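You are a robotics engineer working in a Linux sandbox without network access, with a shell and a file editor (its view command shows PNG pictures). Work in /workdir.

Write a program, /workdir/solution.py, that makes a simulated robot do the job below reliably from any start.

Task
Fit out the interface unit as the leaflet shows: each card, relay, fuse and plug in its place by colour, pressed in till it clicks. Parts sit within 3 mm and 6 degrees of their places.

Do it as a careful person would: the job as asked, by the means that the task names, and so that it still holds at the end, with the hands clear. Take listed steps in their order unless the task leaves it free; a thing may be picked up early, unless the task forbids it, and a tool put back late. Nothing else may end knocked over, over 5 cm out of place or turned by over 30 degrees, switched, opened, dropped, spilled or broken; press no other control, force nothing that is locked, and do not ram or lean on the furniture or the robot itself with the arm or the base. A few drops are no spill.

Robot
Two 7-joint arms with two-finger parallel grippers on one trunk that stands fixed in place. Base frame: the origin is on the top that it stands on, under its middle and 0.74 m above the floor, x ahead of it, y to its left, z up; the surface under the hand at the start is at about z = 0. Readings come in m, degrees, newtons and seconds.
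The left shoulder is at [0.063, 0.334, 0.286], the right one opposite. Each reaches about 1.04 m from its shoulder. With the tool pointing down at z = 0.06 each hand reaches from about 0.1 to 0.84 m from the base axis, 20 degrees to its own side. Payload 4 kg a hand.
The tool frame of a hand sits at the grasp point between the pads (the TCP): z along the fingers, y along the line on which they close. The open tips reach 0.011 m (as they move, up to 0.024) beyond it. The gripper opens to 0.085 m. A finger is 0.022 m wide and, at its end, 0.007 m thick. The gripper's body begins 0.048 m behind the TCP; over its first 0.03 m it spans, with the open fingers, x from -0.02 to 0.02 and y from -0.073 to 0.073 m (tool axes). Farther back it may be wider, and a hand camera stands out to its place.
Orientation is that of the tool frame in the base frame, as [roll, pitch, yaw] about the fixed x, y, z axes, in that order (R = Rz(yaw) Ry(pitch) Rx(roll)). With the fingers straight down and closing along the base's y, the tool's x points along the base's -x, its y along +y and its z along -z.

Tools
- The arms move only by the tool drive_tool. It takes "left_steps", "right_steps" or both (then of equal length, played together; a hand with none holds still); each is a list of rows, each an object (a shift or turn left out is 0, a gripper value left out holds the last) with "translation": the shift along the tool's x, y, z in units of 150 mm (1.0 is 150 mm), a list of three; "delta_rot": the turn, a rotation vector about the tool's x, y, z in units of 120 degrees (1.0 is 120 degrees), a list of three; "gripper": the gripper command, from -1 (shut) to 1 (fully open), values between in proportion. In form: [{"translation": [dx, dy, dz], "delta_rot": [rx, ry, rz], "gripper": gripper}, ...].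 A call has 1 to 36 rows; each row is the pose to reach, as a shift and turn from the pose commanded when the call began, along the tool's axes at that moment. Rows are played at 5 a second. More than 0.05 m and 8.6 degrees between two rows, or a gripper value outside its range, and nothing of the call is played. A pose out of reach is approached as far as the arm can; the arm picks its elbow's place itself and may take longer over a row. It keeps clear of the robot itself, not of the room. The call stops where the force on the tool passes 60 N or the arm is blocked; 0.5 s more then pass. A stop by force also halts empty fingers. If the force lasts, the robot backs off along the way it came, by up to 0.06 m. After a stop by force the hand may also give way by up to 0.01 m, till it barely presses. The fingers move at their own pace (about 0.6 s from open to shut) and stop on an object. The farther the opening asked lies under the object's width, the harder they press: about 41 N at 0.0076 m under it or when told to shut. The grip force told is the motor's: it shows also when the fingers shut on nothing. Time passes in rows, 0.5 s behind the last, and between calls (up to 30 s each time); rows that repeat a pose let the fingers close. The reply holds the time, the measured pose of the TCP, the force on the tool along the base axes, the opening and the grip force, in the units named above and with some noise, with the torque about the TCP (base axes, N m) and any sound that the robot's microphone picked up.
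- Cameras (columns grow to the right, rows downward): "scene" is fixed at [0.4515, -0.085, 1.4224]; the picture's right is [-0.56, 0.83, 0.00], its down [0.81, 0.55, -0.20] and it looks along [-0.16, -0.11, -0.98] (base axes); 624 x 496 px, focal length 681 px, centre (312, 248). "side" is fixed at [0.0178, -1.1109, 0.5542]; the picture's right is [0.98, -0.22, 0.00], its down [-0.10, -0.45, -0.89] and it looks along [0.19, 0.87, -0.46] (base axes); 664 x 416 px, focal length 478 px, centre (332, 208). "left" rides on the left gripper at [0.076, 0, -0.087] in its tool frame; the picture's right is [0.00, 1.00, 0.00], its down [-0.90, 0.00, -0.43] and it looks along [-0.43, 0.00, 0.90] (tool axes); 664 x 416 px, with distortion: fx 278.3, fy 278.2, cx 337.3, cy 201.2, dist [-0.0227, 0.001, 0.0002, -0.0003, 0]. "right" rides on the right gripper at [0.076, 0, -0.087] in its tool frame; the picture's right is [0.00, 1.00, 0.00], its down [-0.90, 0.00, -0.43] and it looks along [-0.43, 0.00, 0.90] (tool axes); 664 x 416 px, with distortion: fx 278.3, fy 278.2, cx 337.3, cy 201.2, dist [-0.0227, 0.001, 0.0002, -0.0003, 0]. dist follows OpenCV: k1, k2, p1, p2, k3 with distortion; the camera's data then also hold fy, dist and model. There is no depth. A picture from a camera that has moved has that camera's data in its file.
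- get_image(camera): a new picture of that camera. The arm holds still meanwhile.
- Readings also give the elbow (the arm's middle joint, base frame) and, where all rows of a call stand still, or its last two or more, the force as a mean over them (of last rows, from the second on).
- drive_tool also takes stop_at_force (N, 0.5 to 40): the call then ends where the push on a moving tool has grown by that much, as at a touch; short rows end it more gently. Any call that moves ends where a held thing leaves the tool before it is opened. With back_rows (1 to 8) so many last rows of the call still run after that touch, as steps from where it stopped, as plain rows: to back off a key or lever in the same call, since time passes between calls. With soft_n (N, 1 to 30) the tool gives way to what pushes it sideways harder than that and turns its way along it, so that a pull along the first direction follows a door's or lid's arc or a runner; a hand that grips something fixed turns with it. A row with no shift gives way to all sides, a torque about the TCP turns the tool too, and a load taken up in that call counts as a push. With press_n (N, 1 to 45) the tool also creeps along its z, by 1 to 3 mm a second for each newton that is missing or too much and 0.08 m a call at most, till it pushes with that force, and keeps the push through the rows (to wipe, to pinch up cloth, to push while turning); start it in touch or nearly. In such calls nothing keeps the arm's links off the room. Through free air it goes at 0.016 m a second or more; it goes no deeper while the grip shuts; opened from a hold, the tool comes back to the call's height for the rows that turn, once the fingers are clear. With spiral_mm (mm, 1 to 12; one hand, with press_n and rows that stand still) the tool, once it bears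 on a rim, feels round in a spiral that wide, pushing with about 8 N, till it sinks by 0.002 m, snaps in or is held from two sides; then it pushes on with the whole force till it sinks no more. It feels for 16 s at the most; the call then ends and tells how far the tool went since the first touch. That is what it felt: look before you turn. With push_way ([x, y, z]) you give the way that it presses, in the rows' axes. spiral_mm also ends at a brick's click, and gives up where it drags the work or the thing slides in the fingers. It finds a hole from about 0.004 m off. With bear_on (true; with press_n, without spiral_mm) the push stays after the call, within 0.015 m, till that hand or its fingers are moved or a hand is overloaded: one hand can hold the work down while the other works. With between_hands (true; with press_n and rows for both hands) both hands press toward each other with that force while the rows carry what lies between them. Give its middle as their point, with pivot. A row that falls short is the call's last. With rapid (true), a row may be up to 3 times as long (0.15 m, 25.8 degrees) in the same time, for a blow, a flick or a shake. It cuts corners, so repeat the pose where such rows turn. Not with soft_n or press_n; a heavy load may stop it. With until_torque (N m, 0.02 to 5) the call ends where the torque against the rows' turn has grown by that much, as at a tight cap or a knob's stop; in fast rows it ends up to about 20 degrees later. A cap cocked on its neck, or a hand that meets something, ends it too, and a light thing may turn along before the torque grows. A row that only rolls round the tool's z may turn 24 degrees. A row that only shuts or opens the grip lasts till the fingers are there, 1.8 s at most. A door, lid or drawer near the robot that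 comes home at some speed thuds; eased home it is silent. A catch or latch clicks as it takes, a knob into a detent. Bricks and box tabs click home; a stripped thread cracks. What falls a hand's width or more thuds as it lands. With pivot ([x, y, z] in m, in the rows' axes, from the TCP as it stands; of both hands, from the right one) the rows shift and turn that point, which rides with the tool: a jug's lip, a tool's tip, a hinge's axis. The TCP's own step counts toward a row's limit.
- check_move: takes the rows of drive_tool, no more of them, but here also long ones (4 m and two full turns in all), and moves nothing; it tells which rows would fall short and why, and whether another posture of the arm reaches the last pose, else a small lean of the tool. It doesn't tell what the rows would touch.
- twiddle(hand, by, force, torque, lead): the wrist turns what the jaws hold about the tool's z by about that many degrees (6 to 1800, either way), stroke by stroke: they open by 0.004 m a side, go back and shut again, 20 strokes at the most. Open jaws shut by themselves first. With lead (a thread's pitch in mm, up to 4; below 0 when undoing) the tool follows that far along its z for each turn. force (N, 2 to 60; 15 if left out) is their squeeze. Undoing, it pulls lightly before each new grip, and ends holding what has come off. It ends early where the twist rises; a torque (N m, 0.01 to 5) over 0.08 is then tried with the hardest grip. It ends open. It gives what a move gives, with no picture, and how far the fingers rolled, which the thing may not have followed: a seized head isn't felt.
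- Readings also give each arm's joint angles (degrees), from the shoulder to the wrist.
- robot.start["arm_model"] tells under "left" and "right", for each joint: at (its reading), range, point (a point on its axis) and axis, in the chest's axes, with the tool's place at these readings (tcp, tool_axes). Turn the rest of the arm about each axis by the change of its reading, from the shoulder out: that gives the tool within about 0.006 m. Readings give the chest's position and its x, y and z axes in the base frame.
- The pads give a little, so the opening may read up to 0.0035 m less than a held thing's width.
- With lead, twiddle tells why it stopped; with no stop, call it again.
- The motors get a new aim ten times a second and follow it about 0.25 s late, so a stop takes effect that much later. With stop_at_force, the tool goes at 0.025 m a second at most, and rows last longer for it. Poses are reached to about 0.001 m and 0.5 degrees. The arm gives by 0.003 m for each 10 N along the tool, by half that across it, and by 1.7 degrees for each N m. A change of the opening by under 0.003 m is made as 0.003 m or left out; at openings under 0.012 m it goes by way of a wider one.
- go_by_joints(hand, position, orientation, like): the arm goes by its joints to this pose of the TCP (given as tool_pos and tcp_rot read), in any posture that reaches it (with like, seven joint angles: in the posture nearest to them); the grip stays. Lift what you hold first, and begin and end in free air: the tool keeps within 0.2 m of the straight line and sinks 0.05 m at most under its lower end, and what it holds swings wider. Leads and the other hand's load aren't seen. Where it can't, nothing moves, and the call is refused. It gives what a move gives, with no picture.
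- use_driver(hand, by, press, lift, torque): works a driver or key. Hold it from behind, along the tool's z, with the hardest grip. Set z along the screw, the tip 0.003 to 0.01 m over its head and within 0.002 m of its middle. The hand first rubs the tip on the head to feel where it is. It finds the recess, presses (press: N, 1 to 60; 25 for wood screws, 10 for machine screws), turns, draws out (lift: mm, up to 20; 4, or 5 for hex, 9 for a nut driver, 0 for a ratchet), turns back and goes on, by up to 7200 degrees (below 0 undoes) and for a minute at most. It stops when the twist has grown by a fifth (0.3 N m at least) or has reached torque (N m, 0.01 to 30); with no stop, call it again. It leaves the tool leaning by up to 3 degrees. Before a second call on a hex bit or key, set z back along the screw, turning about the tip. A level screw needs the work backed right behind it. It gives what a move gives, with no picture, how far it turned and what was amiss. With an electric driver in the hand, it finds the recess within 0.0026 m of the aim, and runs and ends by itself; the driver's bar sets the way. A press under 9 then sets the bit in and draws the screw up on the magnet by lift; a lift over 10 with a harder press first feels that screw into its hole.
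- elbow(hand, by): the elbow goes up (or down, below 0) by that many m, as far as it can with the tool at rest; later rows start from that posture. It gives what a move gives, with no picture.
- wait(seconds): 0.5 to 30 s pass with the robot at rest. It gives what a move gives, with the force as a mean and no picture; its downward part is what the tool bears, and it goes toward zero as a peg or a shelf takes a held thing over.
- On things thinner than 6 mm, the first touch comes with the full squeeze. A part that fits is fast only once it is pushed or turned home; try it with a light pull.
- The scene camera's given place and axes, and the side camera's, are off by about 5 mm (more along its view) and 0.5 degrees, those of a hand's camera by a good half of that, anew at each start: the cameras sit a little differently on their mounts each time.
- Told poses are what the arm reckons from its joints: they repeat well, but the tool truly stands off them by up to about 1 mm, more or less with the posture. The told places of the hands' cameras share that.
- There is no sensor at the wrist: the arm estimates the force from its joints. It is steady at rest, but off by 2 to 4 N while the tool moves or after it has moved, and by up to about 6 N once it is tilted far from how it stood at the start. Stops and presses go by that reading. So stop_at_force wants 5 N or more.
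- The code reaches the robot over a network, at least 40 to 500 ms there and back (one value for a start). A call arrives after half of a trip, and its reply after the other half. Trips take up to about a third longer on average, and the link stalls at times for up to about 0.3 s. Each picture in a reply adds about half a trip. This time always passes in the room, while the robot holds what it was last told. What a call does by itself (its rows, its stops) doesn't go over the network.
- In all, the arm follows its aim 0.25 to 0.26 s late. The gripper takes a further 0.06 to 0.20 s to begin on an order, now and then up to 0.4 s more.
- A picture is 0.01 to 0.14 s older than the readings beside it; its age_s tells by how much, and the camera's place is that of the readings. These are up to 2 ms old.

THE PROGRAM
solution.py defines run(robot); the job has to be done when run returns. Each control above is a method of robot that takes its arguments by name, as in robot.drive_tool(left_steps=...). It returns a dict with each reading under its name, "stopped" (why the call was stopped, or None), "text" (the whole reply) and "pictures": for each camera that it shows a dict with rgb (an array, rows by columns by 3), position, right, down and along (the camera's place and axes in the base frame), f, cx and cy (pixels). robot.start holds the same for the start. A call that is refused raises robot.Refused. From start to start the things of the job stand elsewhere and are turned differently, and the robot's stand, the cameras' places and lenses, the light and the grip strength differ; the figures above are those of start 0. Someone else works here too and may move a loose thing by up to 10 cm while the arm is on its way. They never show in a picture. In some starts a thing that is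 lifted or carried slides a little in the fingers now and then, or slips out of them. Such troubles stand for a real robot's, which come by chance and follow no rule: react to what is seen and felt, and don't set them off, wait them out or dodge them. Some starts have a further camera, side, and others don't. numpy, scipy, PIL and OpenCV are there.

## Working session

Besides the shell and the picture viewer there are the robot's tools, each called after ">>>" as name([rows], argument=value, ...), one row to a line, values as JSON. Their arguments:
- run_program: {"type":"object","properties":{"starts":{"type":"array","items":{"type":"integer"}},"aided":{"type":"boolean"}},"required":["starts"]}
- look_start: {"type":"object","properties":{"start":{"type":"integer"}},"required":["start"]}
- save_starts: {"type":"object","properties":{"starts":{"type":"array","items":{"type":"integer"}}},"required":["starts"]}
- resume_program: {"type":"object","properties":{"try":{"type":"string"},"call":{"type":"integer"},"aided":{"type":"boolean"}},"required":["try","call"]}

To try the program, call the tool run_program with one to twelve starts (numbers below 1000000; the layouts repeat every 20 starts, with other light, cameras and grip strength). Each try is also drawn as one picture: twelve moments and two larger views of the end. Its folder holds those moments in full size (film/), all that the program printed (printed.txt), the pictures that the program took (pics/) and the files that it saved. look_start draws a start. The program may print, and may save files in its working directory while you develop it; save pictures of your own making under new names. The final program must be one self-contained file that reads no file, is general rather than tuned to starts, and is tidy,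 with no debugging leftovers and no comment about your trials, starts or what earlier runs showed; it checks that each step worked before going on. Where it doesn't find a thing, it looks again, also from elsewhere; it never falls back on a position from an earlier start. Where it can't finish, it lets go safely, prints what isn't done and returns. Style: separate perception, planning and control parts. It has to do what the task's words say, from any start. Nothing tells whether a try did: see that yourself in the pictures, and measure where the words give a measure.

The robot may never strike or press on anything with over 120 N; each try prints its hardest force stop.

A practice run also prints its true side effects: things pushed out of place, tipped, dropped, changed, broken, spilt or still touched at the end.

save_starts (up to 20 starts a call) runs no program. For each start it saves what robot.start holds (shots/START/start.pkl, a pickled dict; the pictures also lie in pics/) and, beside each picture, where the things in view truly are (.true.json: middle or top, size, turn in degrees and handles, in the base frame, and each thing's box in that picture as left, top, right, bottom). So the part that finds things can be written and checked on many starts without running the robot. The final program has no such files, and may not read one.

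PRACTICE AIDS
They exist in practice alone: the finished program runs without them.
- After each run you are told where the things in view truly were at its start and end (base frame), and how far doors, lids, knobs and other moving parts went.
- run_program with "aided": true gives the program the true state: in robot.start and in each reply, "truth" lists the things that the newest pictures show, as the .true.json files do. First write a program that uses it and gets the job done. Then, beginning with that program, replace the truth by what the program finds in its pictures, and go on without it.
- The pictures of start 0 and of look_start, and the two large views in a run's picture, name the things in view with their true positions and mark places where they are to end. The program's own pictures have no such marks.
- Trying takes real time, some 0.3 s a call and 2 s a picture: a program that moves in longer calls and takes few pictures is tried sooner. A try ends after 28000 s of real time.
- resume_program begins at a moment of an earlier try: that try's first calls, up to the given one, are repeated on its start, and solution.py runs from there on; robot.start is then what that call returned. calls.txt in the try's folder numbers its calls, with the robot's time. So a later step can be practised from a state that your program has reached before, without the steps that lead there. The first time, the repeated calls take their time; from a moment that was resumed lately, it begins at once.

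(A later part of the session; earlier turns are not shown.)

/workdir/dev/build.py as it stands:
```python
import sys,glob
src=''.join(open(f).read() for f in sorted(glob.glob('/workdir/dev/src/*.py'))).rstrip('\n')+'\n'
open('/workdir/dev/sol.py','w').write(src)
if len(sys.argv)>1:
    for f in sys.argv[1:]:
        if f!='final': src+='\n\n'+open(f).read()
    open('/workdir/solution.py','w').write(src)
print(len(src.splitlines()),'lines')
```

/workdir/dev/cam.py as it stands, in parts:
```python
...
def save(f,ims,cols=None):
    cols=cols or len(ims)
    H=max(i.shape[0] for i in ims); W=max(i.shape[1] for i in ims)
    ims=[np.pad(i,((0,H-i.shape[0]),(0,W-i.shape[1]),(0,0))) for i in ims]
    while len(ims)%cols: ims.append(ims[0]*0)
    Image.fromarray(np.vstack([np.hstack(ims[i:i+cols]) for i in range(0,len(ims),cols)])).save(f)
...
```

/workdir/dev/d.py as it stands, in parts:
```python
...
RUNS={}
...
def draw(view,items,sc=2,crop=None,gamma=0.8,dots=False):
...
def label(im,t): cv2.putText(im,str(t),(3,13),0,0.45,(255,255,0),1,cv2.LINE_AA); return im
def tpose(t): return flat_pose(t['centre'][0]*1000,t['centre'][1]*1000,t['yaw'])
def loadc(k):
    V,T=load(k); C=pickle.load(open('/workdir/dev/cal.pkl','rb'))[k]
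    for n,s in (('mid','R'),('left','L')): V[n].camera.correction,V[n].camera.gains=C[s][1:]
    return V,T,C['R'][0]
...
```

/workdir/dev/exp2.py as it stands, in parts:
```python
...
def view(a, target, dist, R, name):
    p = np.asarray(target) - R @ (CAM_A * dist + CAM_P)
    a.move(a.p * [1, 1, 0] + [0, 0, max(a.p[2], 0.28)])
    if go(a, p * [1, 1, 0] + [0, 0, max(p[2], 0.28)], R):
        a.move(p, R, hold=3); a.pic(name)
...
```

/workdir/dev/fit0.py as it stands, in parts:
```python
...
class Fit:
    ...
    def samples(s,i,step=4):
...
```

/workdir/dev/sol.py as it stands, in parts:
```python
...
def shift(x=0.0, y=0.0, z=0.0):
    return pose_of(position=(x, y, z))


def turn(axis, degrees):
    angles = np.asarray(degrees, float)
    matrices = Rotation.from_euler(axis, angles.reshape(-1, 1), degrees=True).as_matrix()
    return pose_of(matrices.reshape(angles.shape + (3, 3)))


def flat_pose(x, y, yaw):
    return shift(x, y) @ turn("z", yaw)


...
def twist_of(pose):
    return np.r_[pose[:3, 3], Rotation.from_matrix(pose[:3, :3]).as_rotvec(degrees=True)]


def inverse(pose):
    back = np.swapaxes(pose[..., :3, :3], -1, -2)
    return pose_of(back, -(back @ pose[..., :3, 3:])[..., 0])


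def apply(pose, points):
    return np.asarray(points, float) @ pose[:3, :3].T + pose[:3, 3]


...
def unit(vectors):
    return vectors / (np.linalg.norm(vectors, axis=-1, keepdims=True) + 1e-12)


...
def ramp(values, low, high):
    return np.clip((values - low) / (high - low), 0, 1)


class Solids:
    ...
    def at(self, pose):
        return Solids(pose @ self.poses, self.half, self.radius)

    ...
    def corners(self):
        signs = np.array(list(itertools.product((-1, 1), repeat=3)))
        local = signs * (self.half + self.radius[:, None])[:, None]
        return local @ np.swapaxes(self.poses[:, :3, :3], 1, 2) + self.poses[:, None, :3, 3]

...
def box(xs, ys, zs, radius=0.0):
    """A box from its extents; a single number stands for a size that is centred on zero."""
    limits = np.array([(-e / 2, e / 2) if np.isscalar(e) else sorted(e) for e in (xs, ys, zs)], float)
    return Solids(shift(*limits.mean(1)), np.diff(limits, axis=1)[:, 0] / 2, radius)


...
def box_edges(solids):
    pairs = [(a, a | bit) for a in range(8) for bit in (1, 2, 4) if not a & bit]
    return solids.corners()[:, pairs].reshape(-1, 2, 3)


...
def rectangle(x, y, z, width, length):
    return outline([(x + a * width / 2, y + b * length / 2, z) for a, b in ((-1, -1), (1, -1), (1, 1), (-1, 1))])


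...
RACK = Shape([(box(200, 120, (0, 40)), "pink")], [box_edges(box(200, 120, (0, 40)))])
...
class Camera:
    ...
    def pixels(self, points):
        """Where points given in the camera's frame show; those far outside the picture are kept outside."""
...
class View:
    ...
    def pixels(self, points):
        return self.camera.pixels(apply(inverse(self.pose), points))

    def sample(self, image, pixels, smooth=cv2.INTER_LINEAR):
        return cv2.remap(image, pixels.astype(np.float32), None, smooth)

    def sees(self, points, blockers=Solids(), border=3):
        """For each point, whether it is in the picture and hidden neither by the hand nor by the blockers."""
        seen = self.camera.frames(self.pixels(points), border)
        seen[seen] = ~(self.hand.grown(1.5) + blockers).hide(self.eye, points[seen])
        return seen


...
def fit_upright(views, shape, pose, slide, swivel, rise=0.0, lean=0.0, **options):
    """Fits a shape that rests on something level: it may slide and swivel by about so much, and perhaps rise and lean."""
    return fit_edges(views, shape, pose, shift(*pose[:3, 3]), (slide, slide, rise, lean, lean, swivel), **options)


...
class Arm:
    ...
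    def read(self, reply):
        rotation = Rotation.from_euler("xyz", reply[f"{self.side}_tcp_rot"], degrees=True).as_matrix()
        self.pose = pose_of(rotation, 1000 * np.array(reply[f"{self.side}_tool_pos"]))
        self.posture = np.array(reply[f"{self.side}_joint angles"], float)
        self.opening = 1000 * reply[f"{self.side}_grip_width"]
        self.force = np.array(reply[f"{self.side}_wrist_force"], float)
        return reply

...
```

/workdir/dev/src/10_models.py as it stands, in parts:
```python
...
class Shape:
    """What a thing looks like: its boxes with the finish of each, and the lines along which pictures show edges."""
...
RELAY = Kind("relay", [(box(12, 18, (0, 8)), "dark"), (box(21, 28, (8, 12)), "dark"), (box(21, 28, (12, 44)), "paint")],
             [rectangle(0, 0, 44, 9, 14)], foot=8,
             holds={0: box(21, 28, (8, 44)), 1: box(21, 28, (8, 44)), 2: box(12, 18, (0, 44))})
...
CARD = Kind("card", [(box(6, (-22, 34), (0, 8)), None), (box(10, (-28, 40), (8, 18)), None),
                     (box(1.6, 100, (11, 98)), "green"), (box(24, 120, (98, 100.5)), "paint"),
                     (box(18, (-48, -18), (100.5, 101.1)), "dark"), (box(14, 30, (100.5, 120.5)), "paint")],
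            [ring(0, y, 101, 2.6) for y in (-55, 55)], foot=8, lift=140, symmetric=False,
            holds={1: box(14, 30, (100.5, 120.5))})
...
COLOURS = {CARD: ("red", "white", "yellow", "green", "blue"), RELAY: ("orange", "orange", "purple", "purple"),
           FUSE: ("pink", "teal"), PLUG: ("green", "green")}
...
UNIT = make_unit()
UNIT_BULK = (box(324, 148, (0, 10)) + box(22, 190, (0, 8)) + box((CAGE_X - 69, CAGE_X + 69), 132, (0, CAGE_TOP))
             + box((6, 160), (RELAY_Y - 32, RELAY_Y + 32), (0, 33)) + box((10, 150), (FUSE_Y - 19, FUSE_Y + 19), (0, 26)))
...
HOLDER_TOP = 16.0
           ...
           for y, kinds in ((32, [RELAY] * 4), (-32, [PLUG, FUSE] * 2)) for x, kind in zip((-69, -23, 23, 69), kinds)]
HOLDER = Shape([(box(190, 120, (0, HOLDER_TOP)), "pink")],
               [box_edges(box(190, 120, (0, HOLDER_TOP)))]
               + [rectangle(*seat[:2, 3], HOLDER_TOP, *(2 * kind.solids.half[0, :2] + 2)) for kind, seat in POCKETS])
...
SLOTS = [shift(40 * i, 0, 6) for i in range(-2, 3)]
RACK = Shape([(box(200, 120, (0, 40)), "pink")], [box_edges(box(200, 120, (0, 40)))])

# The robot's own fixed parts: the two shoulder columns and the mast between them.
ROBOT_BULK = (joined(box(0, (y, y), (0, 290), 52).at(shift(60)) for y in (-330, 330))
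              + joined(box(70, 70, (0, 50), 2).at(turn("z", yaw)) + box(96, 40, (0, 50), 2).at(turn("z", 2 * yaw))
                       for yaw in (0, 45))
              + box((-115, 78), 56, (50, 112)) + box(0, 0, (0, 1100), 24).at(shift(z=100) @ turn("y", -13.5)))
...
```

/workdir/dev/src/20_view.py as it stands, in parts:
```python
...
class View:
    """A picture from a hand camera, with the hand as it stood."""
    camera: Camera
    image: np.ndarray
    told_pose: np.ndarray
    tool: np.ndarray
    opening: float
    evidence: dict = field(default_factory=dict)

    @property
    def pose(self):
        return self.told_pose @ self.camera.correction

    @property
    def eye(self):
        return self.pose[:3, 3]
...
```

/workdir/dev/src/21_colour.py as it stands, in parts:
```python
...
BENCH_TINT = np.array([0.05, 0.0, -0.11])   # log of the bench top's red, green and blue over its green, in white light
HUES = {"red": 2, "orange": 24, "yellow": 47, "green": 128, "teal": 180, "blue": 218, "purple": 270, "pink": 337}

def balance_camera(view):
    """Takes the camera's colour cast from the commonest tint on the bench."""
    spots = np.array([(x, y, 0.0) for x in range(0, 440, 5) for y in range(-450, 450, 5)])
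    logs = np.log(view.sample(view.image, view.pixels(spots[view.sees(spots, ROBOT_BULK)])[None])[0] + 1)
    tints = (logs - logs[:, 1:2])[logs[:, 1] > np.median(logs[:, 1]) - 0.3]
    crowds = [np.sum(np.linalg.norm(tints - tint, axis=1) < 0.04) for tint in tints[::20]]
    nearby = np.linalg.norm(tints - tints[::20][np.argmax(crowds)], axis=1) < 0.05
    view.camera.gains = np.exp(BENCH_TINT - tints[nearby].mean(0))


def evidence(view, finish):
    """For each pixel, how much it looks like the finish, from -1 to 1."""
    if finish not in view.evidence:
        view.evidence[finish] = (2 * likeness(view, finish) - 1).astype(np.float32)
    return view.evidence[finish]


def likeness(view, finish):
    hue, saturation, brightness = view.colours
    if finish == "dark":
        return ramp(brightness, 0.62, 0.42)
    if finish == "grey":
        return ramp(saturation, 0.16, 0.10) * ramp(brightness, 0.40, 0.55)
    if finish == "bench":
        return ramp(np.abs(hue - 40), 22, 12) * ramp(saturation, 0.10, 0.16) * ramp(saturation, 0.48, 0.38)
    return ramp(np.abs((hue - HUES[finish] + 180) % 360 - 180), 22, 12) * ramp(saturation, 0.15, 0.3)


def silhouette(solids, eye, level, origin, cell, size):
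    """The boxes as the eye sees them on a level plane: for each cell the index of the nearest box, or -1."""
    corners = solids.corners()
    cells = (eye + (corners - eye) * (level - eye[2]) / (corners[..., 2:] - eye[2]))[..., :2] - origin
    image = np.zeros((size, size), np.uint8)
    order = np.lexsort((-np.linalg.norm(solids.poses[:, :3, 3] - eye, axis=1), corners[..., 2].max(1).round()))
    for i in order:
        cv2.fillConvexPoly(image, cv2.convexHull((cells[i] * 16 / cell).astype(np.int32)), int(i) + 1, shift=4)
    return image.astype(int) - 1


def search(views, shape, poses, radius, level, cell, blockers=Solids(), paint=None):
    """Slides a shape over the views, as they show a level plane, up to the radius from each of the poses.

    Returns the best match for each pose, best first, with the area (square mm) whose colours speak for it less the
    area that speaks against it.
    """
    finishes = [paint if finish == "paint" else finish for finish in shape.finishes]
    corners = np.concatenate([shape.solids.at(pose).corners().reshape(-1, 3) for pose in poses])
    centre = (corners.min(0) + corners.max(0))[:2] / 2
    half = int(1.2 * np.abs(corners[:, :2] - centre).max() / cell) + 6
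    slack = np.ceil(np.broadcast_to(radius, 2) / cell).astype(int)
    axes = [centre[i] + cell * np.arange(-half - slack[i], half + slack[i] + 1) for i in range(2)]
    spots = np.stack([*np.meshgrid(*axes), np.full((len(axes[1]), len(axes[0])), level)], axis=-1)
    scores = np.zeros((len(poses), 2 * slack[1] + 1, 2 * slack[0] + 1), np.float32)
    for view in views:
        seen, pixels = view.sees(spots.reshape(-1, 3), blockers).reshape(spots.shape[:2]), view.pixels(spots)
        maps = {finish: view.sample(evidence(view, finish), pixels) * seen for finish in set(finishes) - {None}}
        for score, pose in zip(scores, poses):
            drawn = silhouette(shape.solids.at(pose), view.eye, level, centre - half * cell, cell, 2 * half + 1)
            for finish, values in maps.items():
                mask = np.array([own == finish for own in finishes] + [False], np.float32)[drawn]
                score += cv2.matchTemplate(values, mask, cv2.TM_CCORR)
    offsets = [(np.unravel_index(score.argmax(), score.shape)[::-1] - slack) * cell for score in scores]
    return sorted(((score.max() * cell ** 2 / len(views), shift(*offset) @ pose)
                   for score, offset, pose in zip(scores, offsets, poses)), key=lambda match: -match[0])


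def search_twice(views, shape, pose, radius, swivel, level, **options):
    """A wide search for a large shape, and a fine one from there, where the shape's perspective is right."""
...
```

View /workdir/view/a.png

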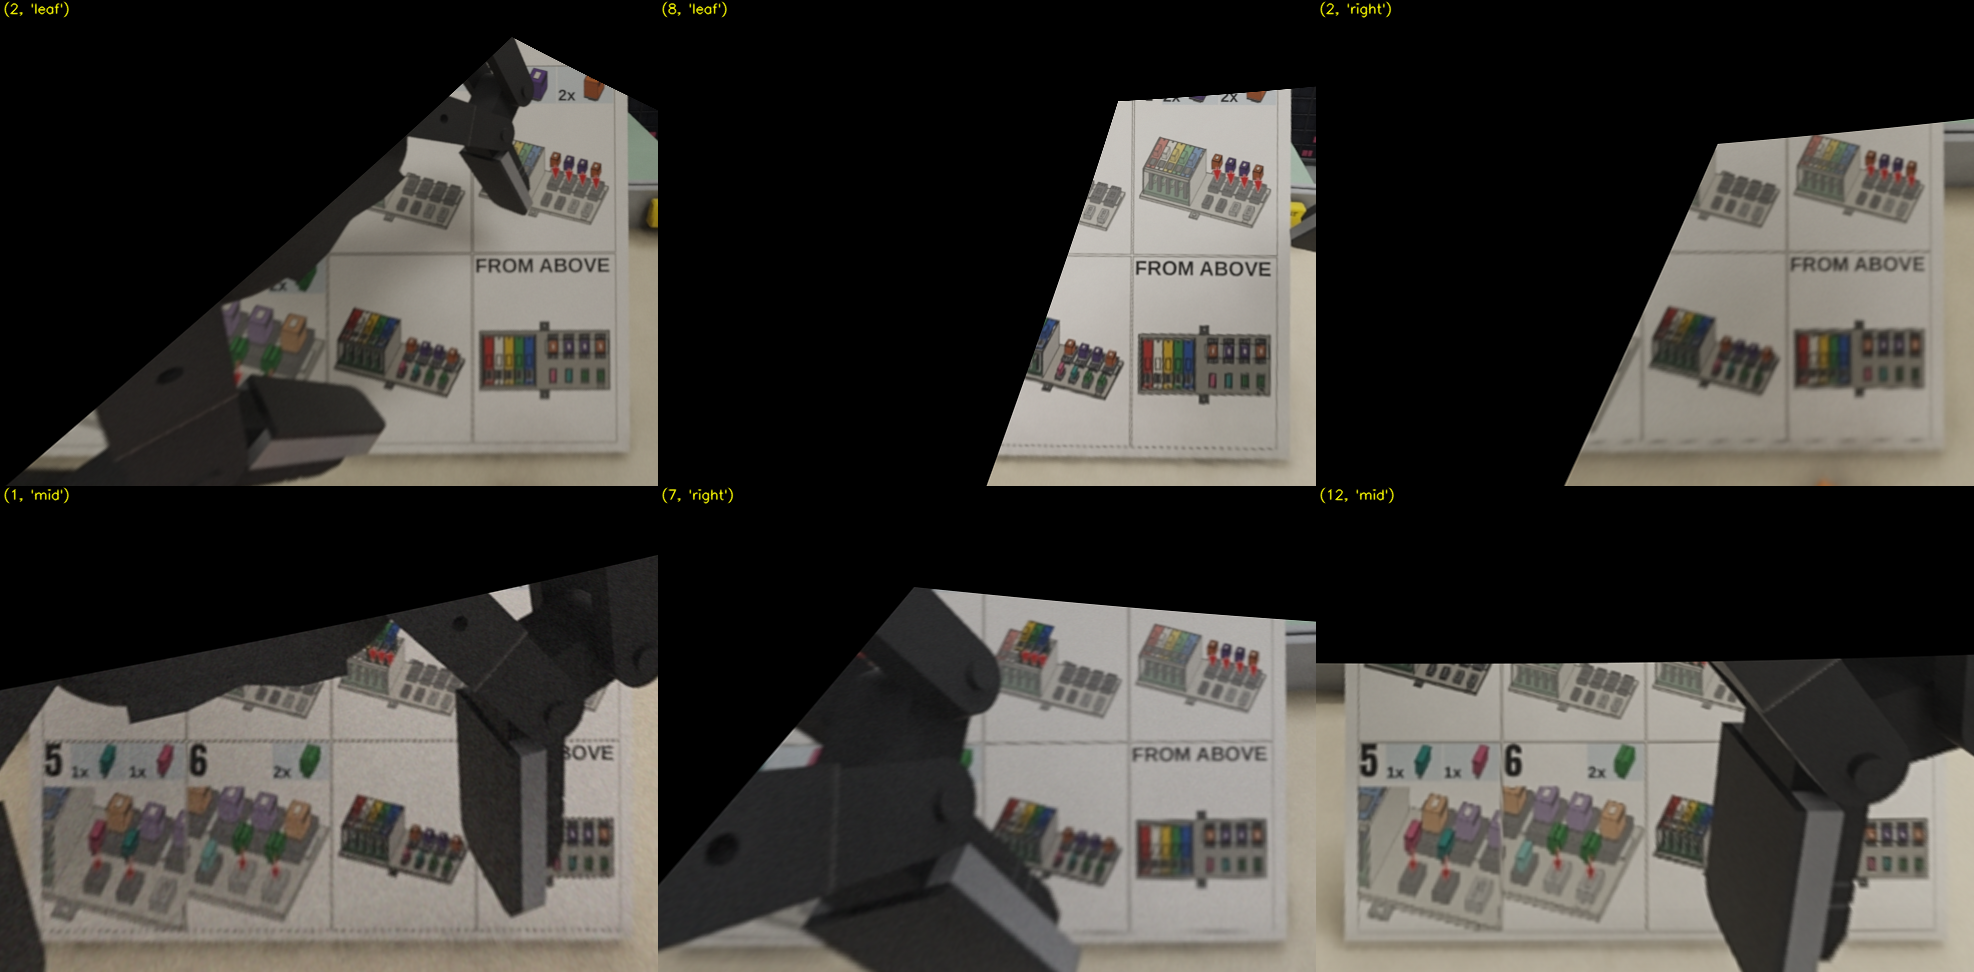

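```bash
cd /workdir && cat > dev/t2.py <<'EOF'
from d import *
ims=[]
for k in range(20):
    V,T,U=loadc(k)
    rk=[t for t in T if t['name']=='red plug-in card'][0]
    cy=RACK.solids.at(tpose(rk)).corners()[...,1].max()
    X,Y=np.meshgrid(np.arange(-200,800,4.),np.arange(1000,-900,-4.))
    P=np.stack([X,Y,0*X],-1)
    acc=np.zeros(X.shape+(3,)); best=np.zeros(X.shape)
    for n in ('left','rack','mid','right','near'):
        if n not in V: continue
        v=V[n]; ok=v.sees(P.reshape(-1,3)).reshape(X.shape)&(best==0)
        im=v.sample(v.image,v.pixels(P))*v.camera.gains
        acc[ok]=im[ok]; best[ok]=1
    im=np.ascontiguousarray(acc.clip(0,255).astype(np.uint8))
    for y,c in ((U[1,3]+600,(255,0,0)),(U[1,3]-600,(255,0,0)),(435,(0,0,255)),(cy+150,(0,255,0))):
        r=int((1000-y)/4); cv2.line(im,(0,r),(60,r),c,1); cv2.line(im,(190,r),(250,r),c,1)
    ims.append(label(im,(k,int(U[1,3]),int(cy))))
save('/workdir/view/a.png',ims,7)
EOF
python3 dev/t2.py
```

```text
(no output)
```

View /workdir/view/a.png

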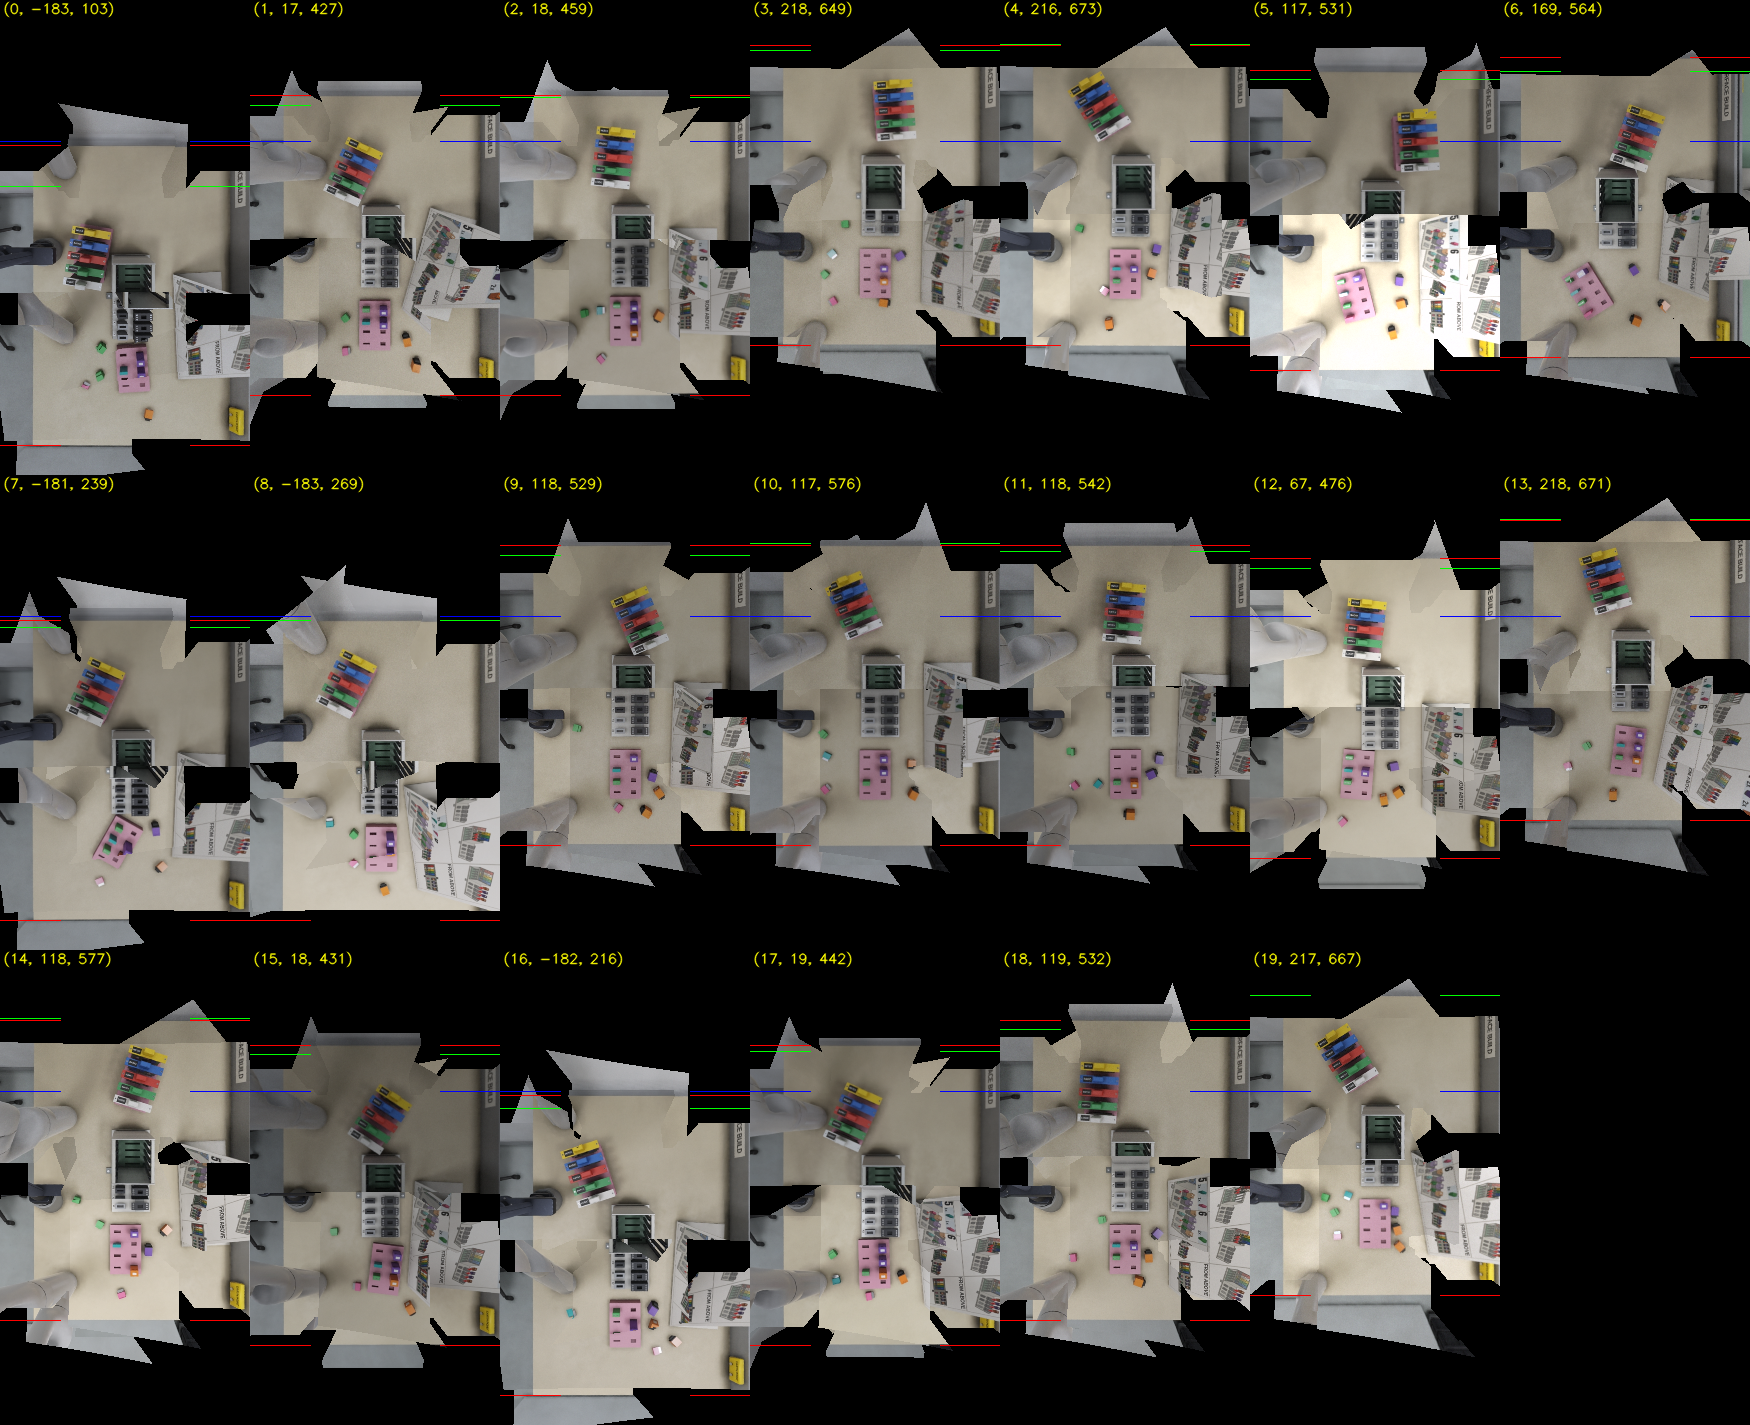

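```bash
cd /workdir && cat > dev/t2.py <<'EOF'
from d import *
ims=[]
for k in range(20):
    V,T,U=loadc(k)
    print(k,RUNS[k][-9:],[ (n,np.percentile(V[n].image.reshape(-1,3),75,axis=0).round()) for n in ('mid','holder','left')], V['mid'].camera.gains)
for k in (5,15):
    V,T,U=loadc(k)
    ims+=[label(draw(V[n],[],1,gamma=1),n) for n in ('mid','right','holder','leaf','part0','part1')]
save('/workdir/view/a.png',ims,3)
EOF
python3 dev/t2.py
```

```text
0 09_start0 [('mid', array([156., 141., 121.], dtype=float32)), ('holder', array([171., 156., 133.], dtype=float32)), ('left', array([164., 146., 123.], dtype=float32))] [0.94 1.   1.09]
1 0_start21 [('mid', array([165., 153., 136.], dtype=float32)), ('holder', array([181., 164., 149.], dtype=float32)), ('left', array([157., 149., 137.], dtype=float32))] [0.97 1.   1.03]
2 0_start22 [('mid', array([149., 140., 124.], dtype=float32)), ('holder', array([165., 155., 137.], dtype=float32)), ('left', array([163., 157., 139.], dtype=float32))] [0.98 1.   1.05]
3 0_start23 [('mid', array([168., 153., 135.], dtype=float32)), ('holder', array([166., 151., 130.], dtype=float32)), ('left', array([161., 151., 131.], dtype=float32))] [0.96 1.   1.06]
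4 0_start24 [('mid', array([180., 173., 155.], dtype=float32)), ('holder', array([194., 186., 165.], dtype=float32)), ('left', array([142., 144., 128.], dtype=float32))] [1.02 1.   1.03]
5 1_start45 [('mid', array([253., 251., 229.], dtype=float32)), ('holder', array([249., 243., 218.], dtype=float32)), ('left', array([139., 132., 113.], dtype=float32))] [1.03 1.   1.02]
6 1_start46 [('mid', array([149., 145., 138.], dtype=float32)), ('holder', array([175., 171., 157.], dtype=float32)), ('left', array([139., 135., 126.], dtype=float32))] [1.03 1.   0.98]
7 0_start27 [('mid', array([169., 162., 148.], dtype=float32)), ('holder', array([178., 169., 155.], dtype=float32)), ('left', array([138., 132., 121.], dtype=float32))] [0.99 1.   1.01]
8 0_start28 [('mid', array([174., 166., 151.], dtype=float32)), ('holder', array([200., 187., 174.], dtype=float32)), ('left', array([168., 161., 143.], dtype=float32))] [0.99 1.   1.03]
9 0_start29 [('mid', array([161., 147., 131.], dtype=float32)), ('holder', array([169., 153., 135.], dtype=float32)), ('left', array([142., 129., 114.], dtype=float32))] [0.96 1.   1.05]
10 1_start50 [('mid', array([147., 132., 110.], dtype=float32)), ('holder', array([168., 151., 121.], dtype=float32)), ('left', array([140., 133., 111.], dtype=float32))] [0.95 1.   1.14]
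11 1_start31 [('mid', array([148., 136., 120.], dtype=float32)), ('holder', array([168., 150., 134.], dtype=float32)), ('left', array([148., 139., 125.], dtype=float32))] [0.97 1.   1.04]
12 1_start32 [('mid', array([182., 172., 157.], dtype=float32)), ('holder', array([170., 160., 144.], dtype=float32)), ('left', array([190., 196., 185.], dtype=float32))] [1.   1.   1.02]
13 1_start33 [('mid', array([161., 146., 126.], dtype=float32)), ('holder', array([176., 158., 142.], dtype=float32)), ('left', array([161., 148., 126.], dtype=float32))] [0.95 1.   1.06]
14 1_start34 [('mid', array([200., 186., 170.], dtype=float32)), ('holder', array([212., 197., 175.], dtype=float32)), ('left', array([168., 160., 142.], dtype=float32))] [0.98 1.   1.04]
15 1_start35 [('mid', array([149., 137., 123.], dtype=float32)), ('holder', array([154., 141., 128.], dtype=float32)), ('left', array([102.,  96.,  86.], dtype=float32))] [0.97 1.   1.05]
16 1_start36 [('mid', array([171., 169., 156.], dtype=float32)), ('holder', array([193., 189., 174.], dtype=float32)), ('left', array([163., 159., 143.], dtype=float32))] [1.03 1.   1.01]
17 1_start37 [('mid', array([179., 170., 159.], dtype=float32)), ('holder', array([165., 155., 142.], dtype=float32)), ('left', array([143., 128., 109.], dtype=float32))] [1.01 1.   1.  ]
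18 1_start38 [('mid', array([171., 159., 142.], dtype=float32)), ('holder', array([179., 164., 146.], dtype=float32)), ('left', array([155., 144., 126.], dtype=float32))] [0.98 1.   1.04]
19 1_start39 [('mid', array([196., 179., 154.], dtype=float32)), ('holder', array([199., 179., 152.], dtype=float32)), ('left', array([160., 151., 127.], dtype=float32))] [0.96 1.   1.08]
```

View /workdir/view/a.png

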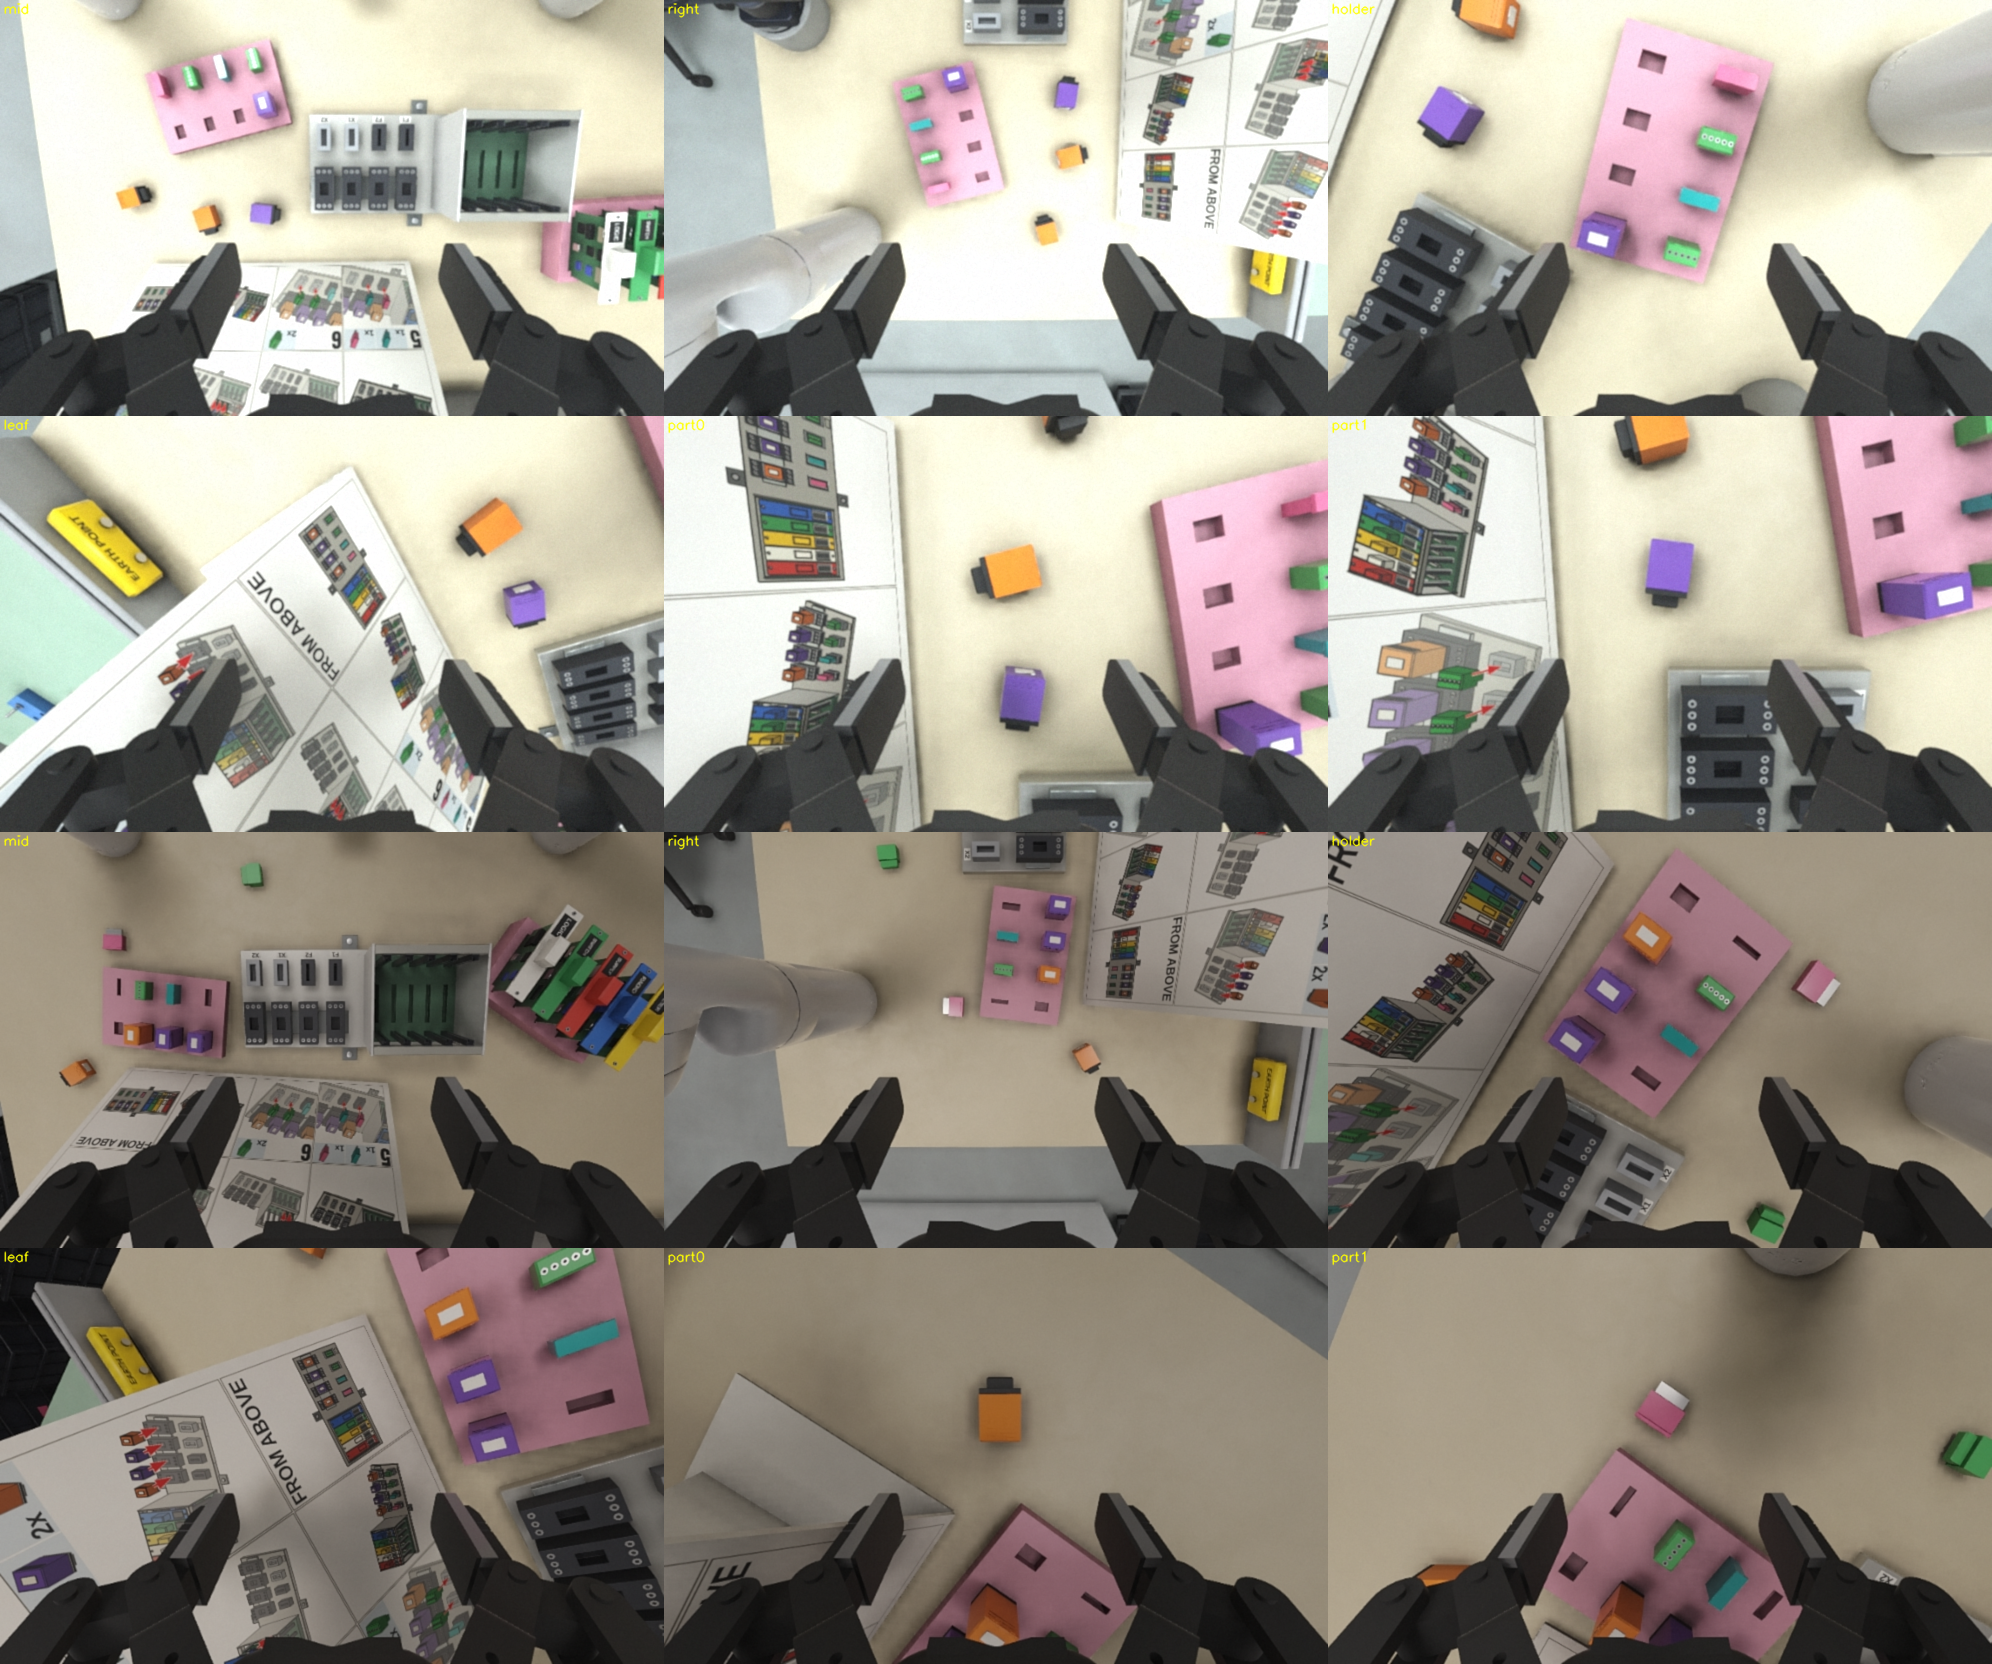

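```bash
cd /workdir && python3 - <<'EOF'
s=open('dev/src/21_colour.py').read()
s=s.replace('''HUES = {"red": 2, "orange": 24, "yellow": 47, "green": 128, "teal": 180, "blue": 218, "purple": 270, "pink": 337}''',
'''# The hue of each paint, and the saturation from which on a pixel is clearly not the bench or something grey.
PAINTS = {"red": (2, 0.4), "orange": (27, 0.3), "yellow": (51, 0.45), "green": (134, 0.18), "teal": (183, 0.2),
          "blue": (218, 0.35), "purple": (263, 0.2), "pink": (333, 0.16)}''')
s=s.replace('''    logs = np.log(view.sample(view.image, view.pixels(spots[view.sees(spots, ROBOT_BULK)])[None])[0] + 1)
''','''    samples = view.sample(view.image, view.pixels(spots[view.sees(spots, ROBOT_BULK)])[None])[0]
    logs = np.log(samples[samples.max(1) < max(250, np.percentile(samples.max(1), 20))] + 1)
''')
a=s.index('def evidence'); b=s.index('def silhouette')
s=s[:a]+'''def likeness(view, finish):
    """For each pixel, how much it looks like the finish (or like any one of a tuple of them), from 0 to 1."""
    if finish not in view.likenesses:
        hue, saturation, brightness = view.colours
        if isinstance(finish, tuple):
            values = np.max([likeness(view, one) for one in finish], axis=0)
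        elif finish == "dark":
            values = ramp(brightness, 0.65, 0.48) * ramp(saturation, 0.45, 0.3)
        elif finish == "ink":
            values = np.maximum(ramp(brightness, 0.8, 0.65), ramp(saturation, 0.2, 0.3))
        elif finish in ("grey", "white"):
            values = ramp(saturation, 0.105, 0.07) * ramp(brightness, *((0.5, 0.62) if finish == "grey" else (0.85, 1.0)))
        elif finish == "bench":
            values = ramp(np.abs(hue - 42), 25, 15) * ramp(saturation, 0.07, 0.105) * ramp(saturation, 0.3, 0.22)
        else:
            middle, least = PAINTS[finish]
            values = ramp(np.abs((hue - middle + 180) % 360 - 180), 21, 12) * ramp(saturation, 0.6 * least, least)
        view.likenesses[finish] = values.astype(np.float32)
    return view.likenesses[finish]


'''+s[b:]
s=s.replace('''        maps = {finish: view.sample(evidence(view, finish), pixels) * seen for finish in set(finishes) - {None}}
''','''        maps = {finish: view.sample(likeness(view, finish), pixels) * seen for finish in set(finishes) - {None}}
''')
s=s.replace('''                score += cv2.matchTemplate(values, mask, cv2.TM_CCORR)
''','''                score += cv2.matchTemplate(2 * values - seen, mask, cv2.TM_CCORR)
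            if paint:
                covered = (drawn >= 0).astype(np.float32)
                rim = cv2.dilate(covered, np.ones((9, 9))) - covered
                score -= cv2.matchTemplate(maps[paint], rim, cv2.TM_CCORR)
''')
s=s.replace('''        seen, pixels = view.sees(spots.reshape(-1, 3), blockers).reshape(spots.shape[:2]), view.pixels(spots)
''','''        seen = view.sees(spots.reshape(-1, 3), blockers).reshape(spots.shape[:2]).astype(np.float32)
        pixels = view.pixels(spots)
''')
open('dev/src/21_colour.py','w').write(s)
s=open('dev/src/20_view.py').read()
s=s.replace('evidence: dict','likenesses: dict')
open('dev/src/20_view.py','w').write(s)
s=open('dev/src/10_models.py').read()
s=s.replace('''HOLDER = Shape([(box(190, 120, (0, HOLDER_TOP)), "pink")],''','''HOLDER = Shape([(box(190, 120, (0, HOLDER_TOP)), "paint")],''')
s=s.replace('''RACK = Shape([(box(200, 120, (0, 40)), "pink")], [box_edges(box(200, 120, (0, 40)))])
''','''RACK_BULK = box(200, 120, (0, 40))
FULL_RACK = Shape([(CARD.solids[i].at(slot), CARD.finishes[i]) for slot in SLOTS for i in (3, 4)],
                  [rectangle(slot[0, 3], 0, 106.5, 24, 120) for slot in SLOTS])

# The leaflet on its stand, with the origin under the middle of its lower edge. On the sheet, y runs up the page.
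SHEET = turn("x", 60.5)
PLAN = SHEET @ shift(151.5, 68)   # the drawing of the finished unit from above
PLAN_SCALE = 0.281
LEAFLET = Shape([(box(xs, ys, (-1, 0)).at(SHEET), finish) for xs, ys, finish in (
                    ((0, 210), (0, 36), "grey"), ((106, 197), (47, 89), "ink"), ((10, 50), (58, 95), "ink"),
                    ((55, 210), (96, 125), "grey"), ((-210, 0), (0, 130), "grey"))]
                + [(box(420, (-30, -6), (-1, 0)), "bench")]
                + [(box((215 * side, 240 * side), (-30, 40), (-1, 0)), "bench") for side in (-1, 1)],
                [apply(SHEET, rectangle(0, 148.5, 0.2, 420, 297)),
                 apply(PLAN, rectangle(0, 0, 0.2, 324 * PLAN_SCALE, 148 * PLAN_SCALE))]
                + [apply(SHEET, [[(x, 10, 0.2), (x, 287, 0.2)]]) for x in range(-200, 201, 100)])
LEAFLET_BULK = box(424, (-3, 302), (-60, 2)).at(SHEET) + box(424, (60, 196), (0, 100)) + box(424, (130, 196), (0, 250))
''')
open('dev/src/10_models.py','w').write(s)
EOF
cat > dev/src/23_find.py <<'EOF'
# ======================================================================================================================
# Perception: finding the things of the job
# ======================================================================================================================


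def locate_unit(view):
    guess = search_twice([view], UNIT, flat_pose(320, 0, -90), (200, 400), 180, 28, blockers=ROBOT_BULK)[1]
    return refit_unit(view, guess)


def refit_unit(view, pose):
    """Fits the unit with a camera that is not calibrated yet, so that it may seem a little too near, far or tilted."""
    line = unit(pose[:3, 3] - view.eye)
    return max((fit_upright([view], UNIT, shift(*depth * line) @ pose, 4, 1, 4, 0.5, reaches=(4, 3, 2.5, 2, 1.5))
                for depth in (-7, 0, 7)), key=lambda fit: fit.support)


def locate_leaflet(views, near, radius, blockers):
    score, guess = search_twice(views, LEAFLET, near, radius, 45, 25, blockers=blockers)
    return score, fit_upright(views, LEAFLET, guess, 4, 1.5, blockers=blockers)


def locate_rack(views, near, radius, blockers):
    score, guess = search_twice(views, FULL_RACK, near, radius, 180, 106, blockers=blockers, paint=COLOURS[CARD])
    return score, fit_upright(views, FULL_RACK, guess, 3, 1.5, blockers=blockers)


def locate_holder(views, near, radius, blockers):
    score, guess = search_twice(views, HOLDER, near, radius, 90, HOLDER_TOP, blockers=blockers, paint="pink")
    return score, max((fit_upright(views, HOLDER, guess @ flip, 3, 1.5, blockers=blockers) for flip in RELAY.turns),
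                      key=lambda fit: fit.support)


EOF
cat > dev/t.py <<'EOF'
from d import *
ims=[]
for k in range(20):
    V,T,U=loadc(k)
    B=ROBOT_BULK+UNIT_BULK.at(U)
    t0=time.process_time()
    R=[V[n] for n in ('mid','right','near')]
    s,f=locate_leaflet(R+[V['left']],flat_pose(480,U[1,3]-100,-90),(130,400),B)
    tr=tpose([t for t in T if t['name']=='leaflet'][0])@shift(0,-96.5)
    o='%2d leaf %6.0f %.2f %s'%(k,s,f.support,twist_of(inverse(tr)@f.pose)[[0,1,5]].round(1))
    B+=LEAFLET_BULK.at(f.pose); t1=time.process_time()
    s,f=locate_rack([V['left'],V['mid']],flat_pose(300,U[1,3]+250,-90),(250,350),B)
    tr=tpose([t for t in T if t['name']=='red plug-in card'][0])
    o+='  rack %6.0f %.2f %s'%(s,f.support,twist_of(inverse(tr)@f.pose)[[0,1,5]].round(1))
    B+=box(200,120,(0,127)).at(f.pose); t2=time.process_time()
    s,f=locate_holder(R,flat_pose(300,U[1,3]-250,-90),(250,350),B)
    tr=tpose([t for t in T if t['name']=='relay holder'][0])
    o+='  holder %6.0f %.2f %s'%(s,f.support,twist_of(inverse(tr)@f.pose)[[0,1,5]].round(1))
    print(o,'t %.1f %.1f %.1f'%(t1-t0,t2-t1,time.process_time()-t2))
EOF
python3 dev/t.py
```

```text
 0 leaf  14175 0.64 [ 1.2 -0.2 -0.8]  rack   7809 0.56 [1.3 0.8 0.1]  holder   9435 0.59 [ 2.2 -1.  -0.5] t 4.8 1.0 1.5
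 1 leaf  21117 0.52 [ 1.   1.8 -0.8]  rack   7895 0.46 [ 1.9  2.3 -0.3]  holder  13817 0.61 [ 0.3 -1.7 -0.2] t 5.5 1.1 1.4
 2 leaf  21612 0.27 [-0.8  3.3  0.7]  rack   6605 0.48 [ 2.2  0.3 -0.3]  holder  12358 0.51 [-2.1  0.8  0.2] t 4.4 0.8 1.1
 3 leaf  17467 0.45 [-0.3  3.7 -0.2]  rack   4372 0.66 [   1.5   -1.2 -179.9]  holder  15083 0.61 [-1.3 -0.5 -0.2] t 4.4 0.7 1.1
 4 leaf  18098 0.49 [1.8 2.8 0.3]  rack   4617 0.65 [2.2 0.5 0. ]  holder  15057 0.67 [ 0.8 -0.3 -0.3] t 5.6 1.1 1.5
 5 leaf  15303 0.45 [0.1 0.6 0. ]  rack   4672 0.45 [   2.7   -3.2 -179.4]  holder  12471 0.59 [-0.7 -1.9  0.1] t 5.7 1.1 1.7
 6 leaf  17040 0.57 [-0.4  1.4 -0.2]  rack   4870 0.61 [ 1.7 -0.8 -0.2]  holder  14976 0.60 [-0.7  1.1 -0.2] t 6.1 0.9 1.3
 7 leaf  12456 0.38 [-1.1  1.5 -0.1]  rack   8276 0.65 [ 2.2 -0.4  0.1]  holder  10476 0.44 [-0.7 -1.9  0.6] t 4.0 1.0 1.1
 8 leaf  19172 0.41 [ 3.6  1.3 -0.4]  rack   7843 0.56 [ 2.8  0.9 -0.6]  holder   9560 0.55 [ 2.2 -1.1 -0.4] t 4.0 1.0 0.9
 9 leaf  12951 0.65 [-2.2  1.2 -0.5]  rack   5627 0.64 [ 0.3 -0.5  0.4]  holder  14159 0.65 [-1.4 -0.2  0. ] t 4.2 1.1 1.2
10 leaf  16047 0.54 [ 0.   0.1 -0.3]  rack   4563 0.59 [ 2.3  0.2 -0.5]  holder  13917 0.59 [ 0.5 -1.4 -0.1] t 4.9 1.0 1.3
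11 leaf  14426 0.59 [-2.5  1.6 -0.3]  rack   5076 0.61 [ 0.8  0.2 -0.2]  holder  15661 0.71 [-1.2  0.6  0.3] t 5.0 1.1 1.3
12 leaf  14202 0.55 [0.4 2.2 0.2]  rack   6440 0.52 [ 1.8  0.2 -0.1]  holder  13925 0.66 [ 0.6  0.7 -0.1] t 4.7 0.8 1.1
13 leaf  15301 0.54 [2.6 2.4 0.2]  rack   4546 0.68 [ 1.7  0.2 -0.6]  holder  10621 0.55 [-0.1 -0.1 -0.3] t 4.9 0.7 1.2
14 leaf  12112 0.75 [0.9 0.7 0.5]  rack   5302 0.64 [ 2.2  0.2 -0.2]  holder  14661 0.74 [-0.3  1.3 -0.1] t 5.0 0.8 1.1
15 leaf  24633 0.41 [0.3 2.6 0.5]  rack   7902 0.45 [ 1.9  1.4 -0.2]  holder  10099 0.64 [-0.8  0.4 -0.2] t 4.9 1.0 1.2
16 leaf  14308 0.60 [ 0.   0.8 -0. ]  rack   7884 0.62 [ 2.3 -0.3 -0.1]  holder  11530 0.67 [ 0.6 -1.1  0.1] t 4.4 1.3 1.3
17 leaf  19024 0.54 [-1.8  2.6 -0.6]  rack   7454 0.50 [ 0.7  0.7 -0.2]  holder  13267 0.70 [-1.2  0.1 -0.5] t 5.6 0.8 1.0
18 leaf  13348 0.57 [-1.2  1.6 -0.9]  rack   5096 0.69 [ 1.7  0.2 -0.7]  holder  14001 0.65 [-1.  -0.9 -0.1] t 5.2 1.1 1.4
19 leaf  16220 0.51 [1.1 0.8 0.8]  rack   4742 0.70 [ 2.  -0.3  0.4]  holder  17154 0.76 [ 0.2 -1.4  0.2] t 5.9 0.9 1.6
```

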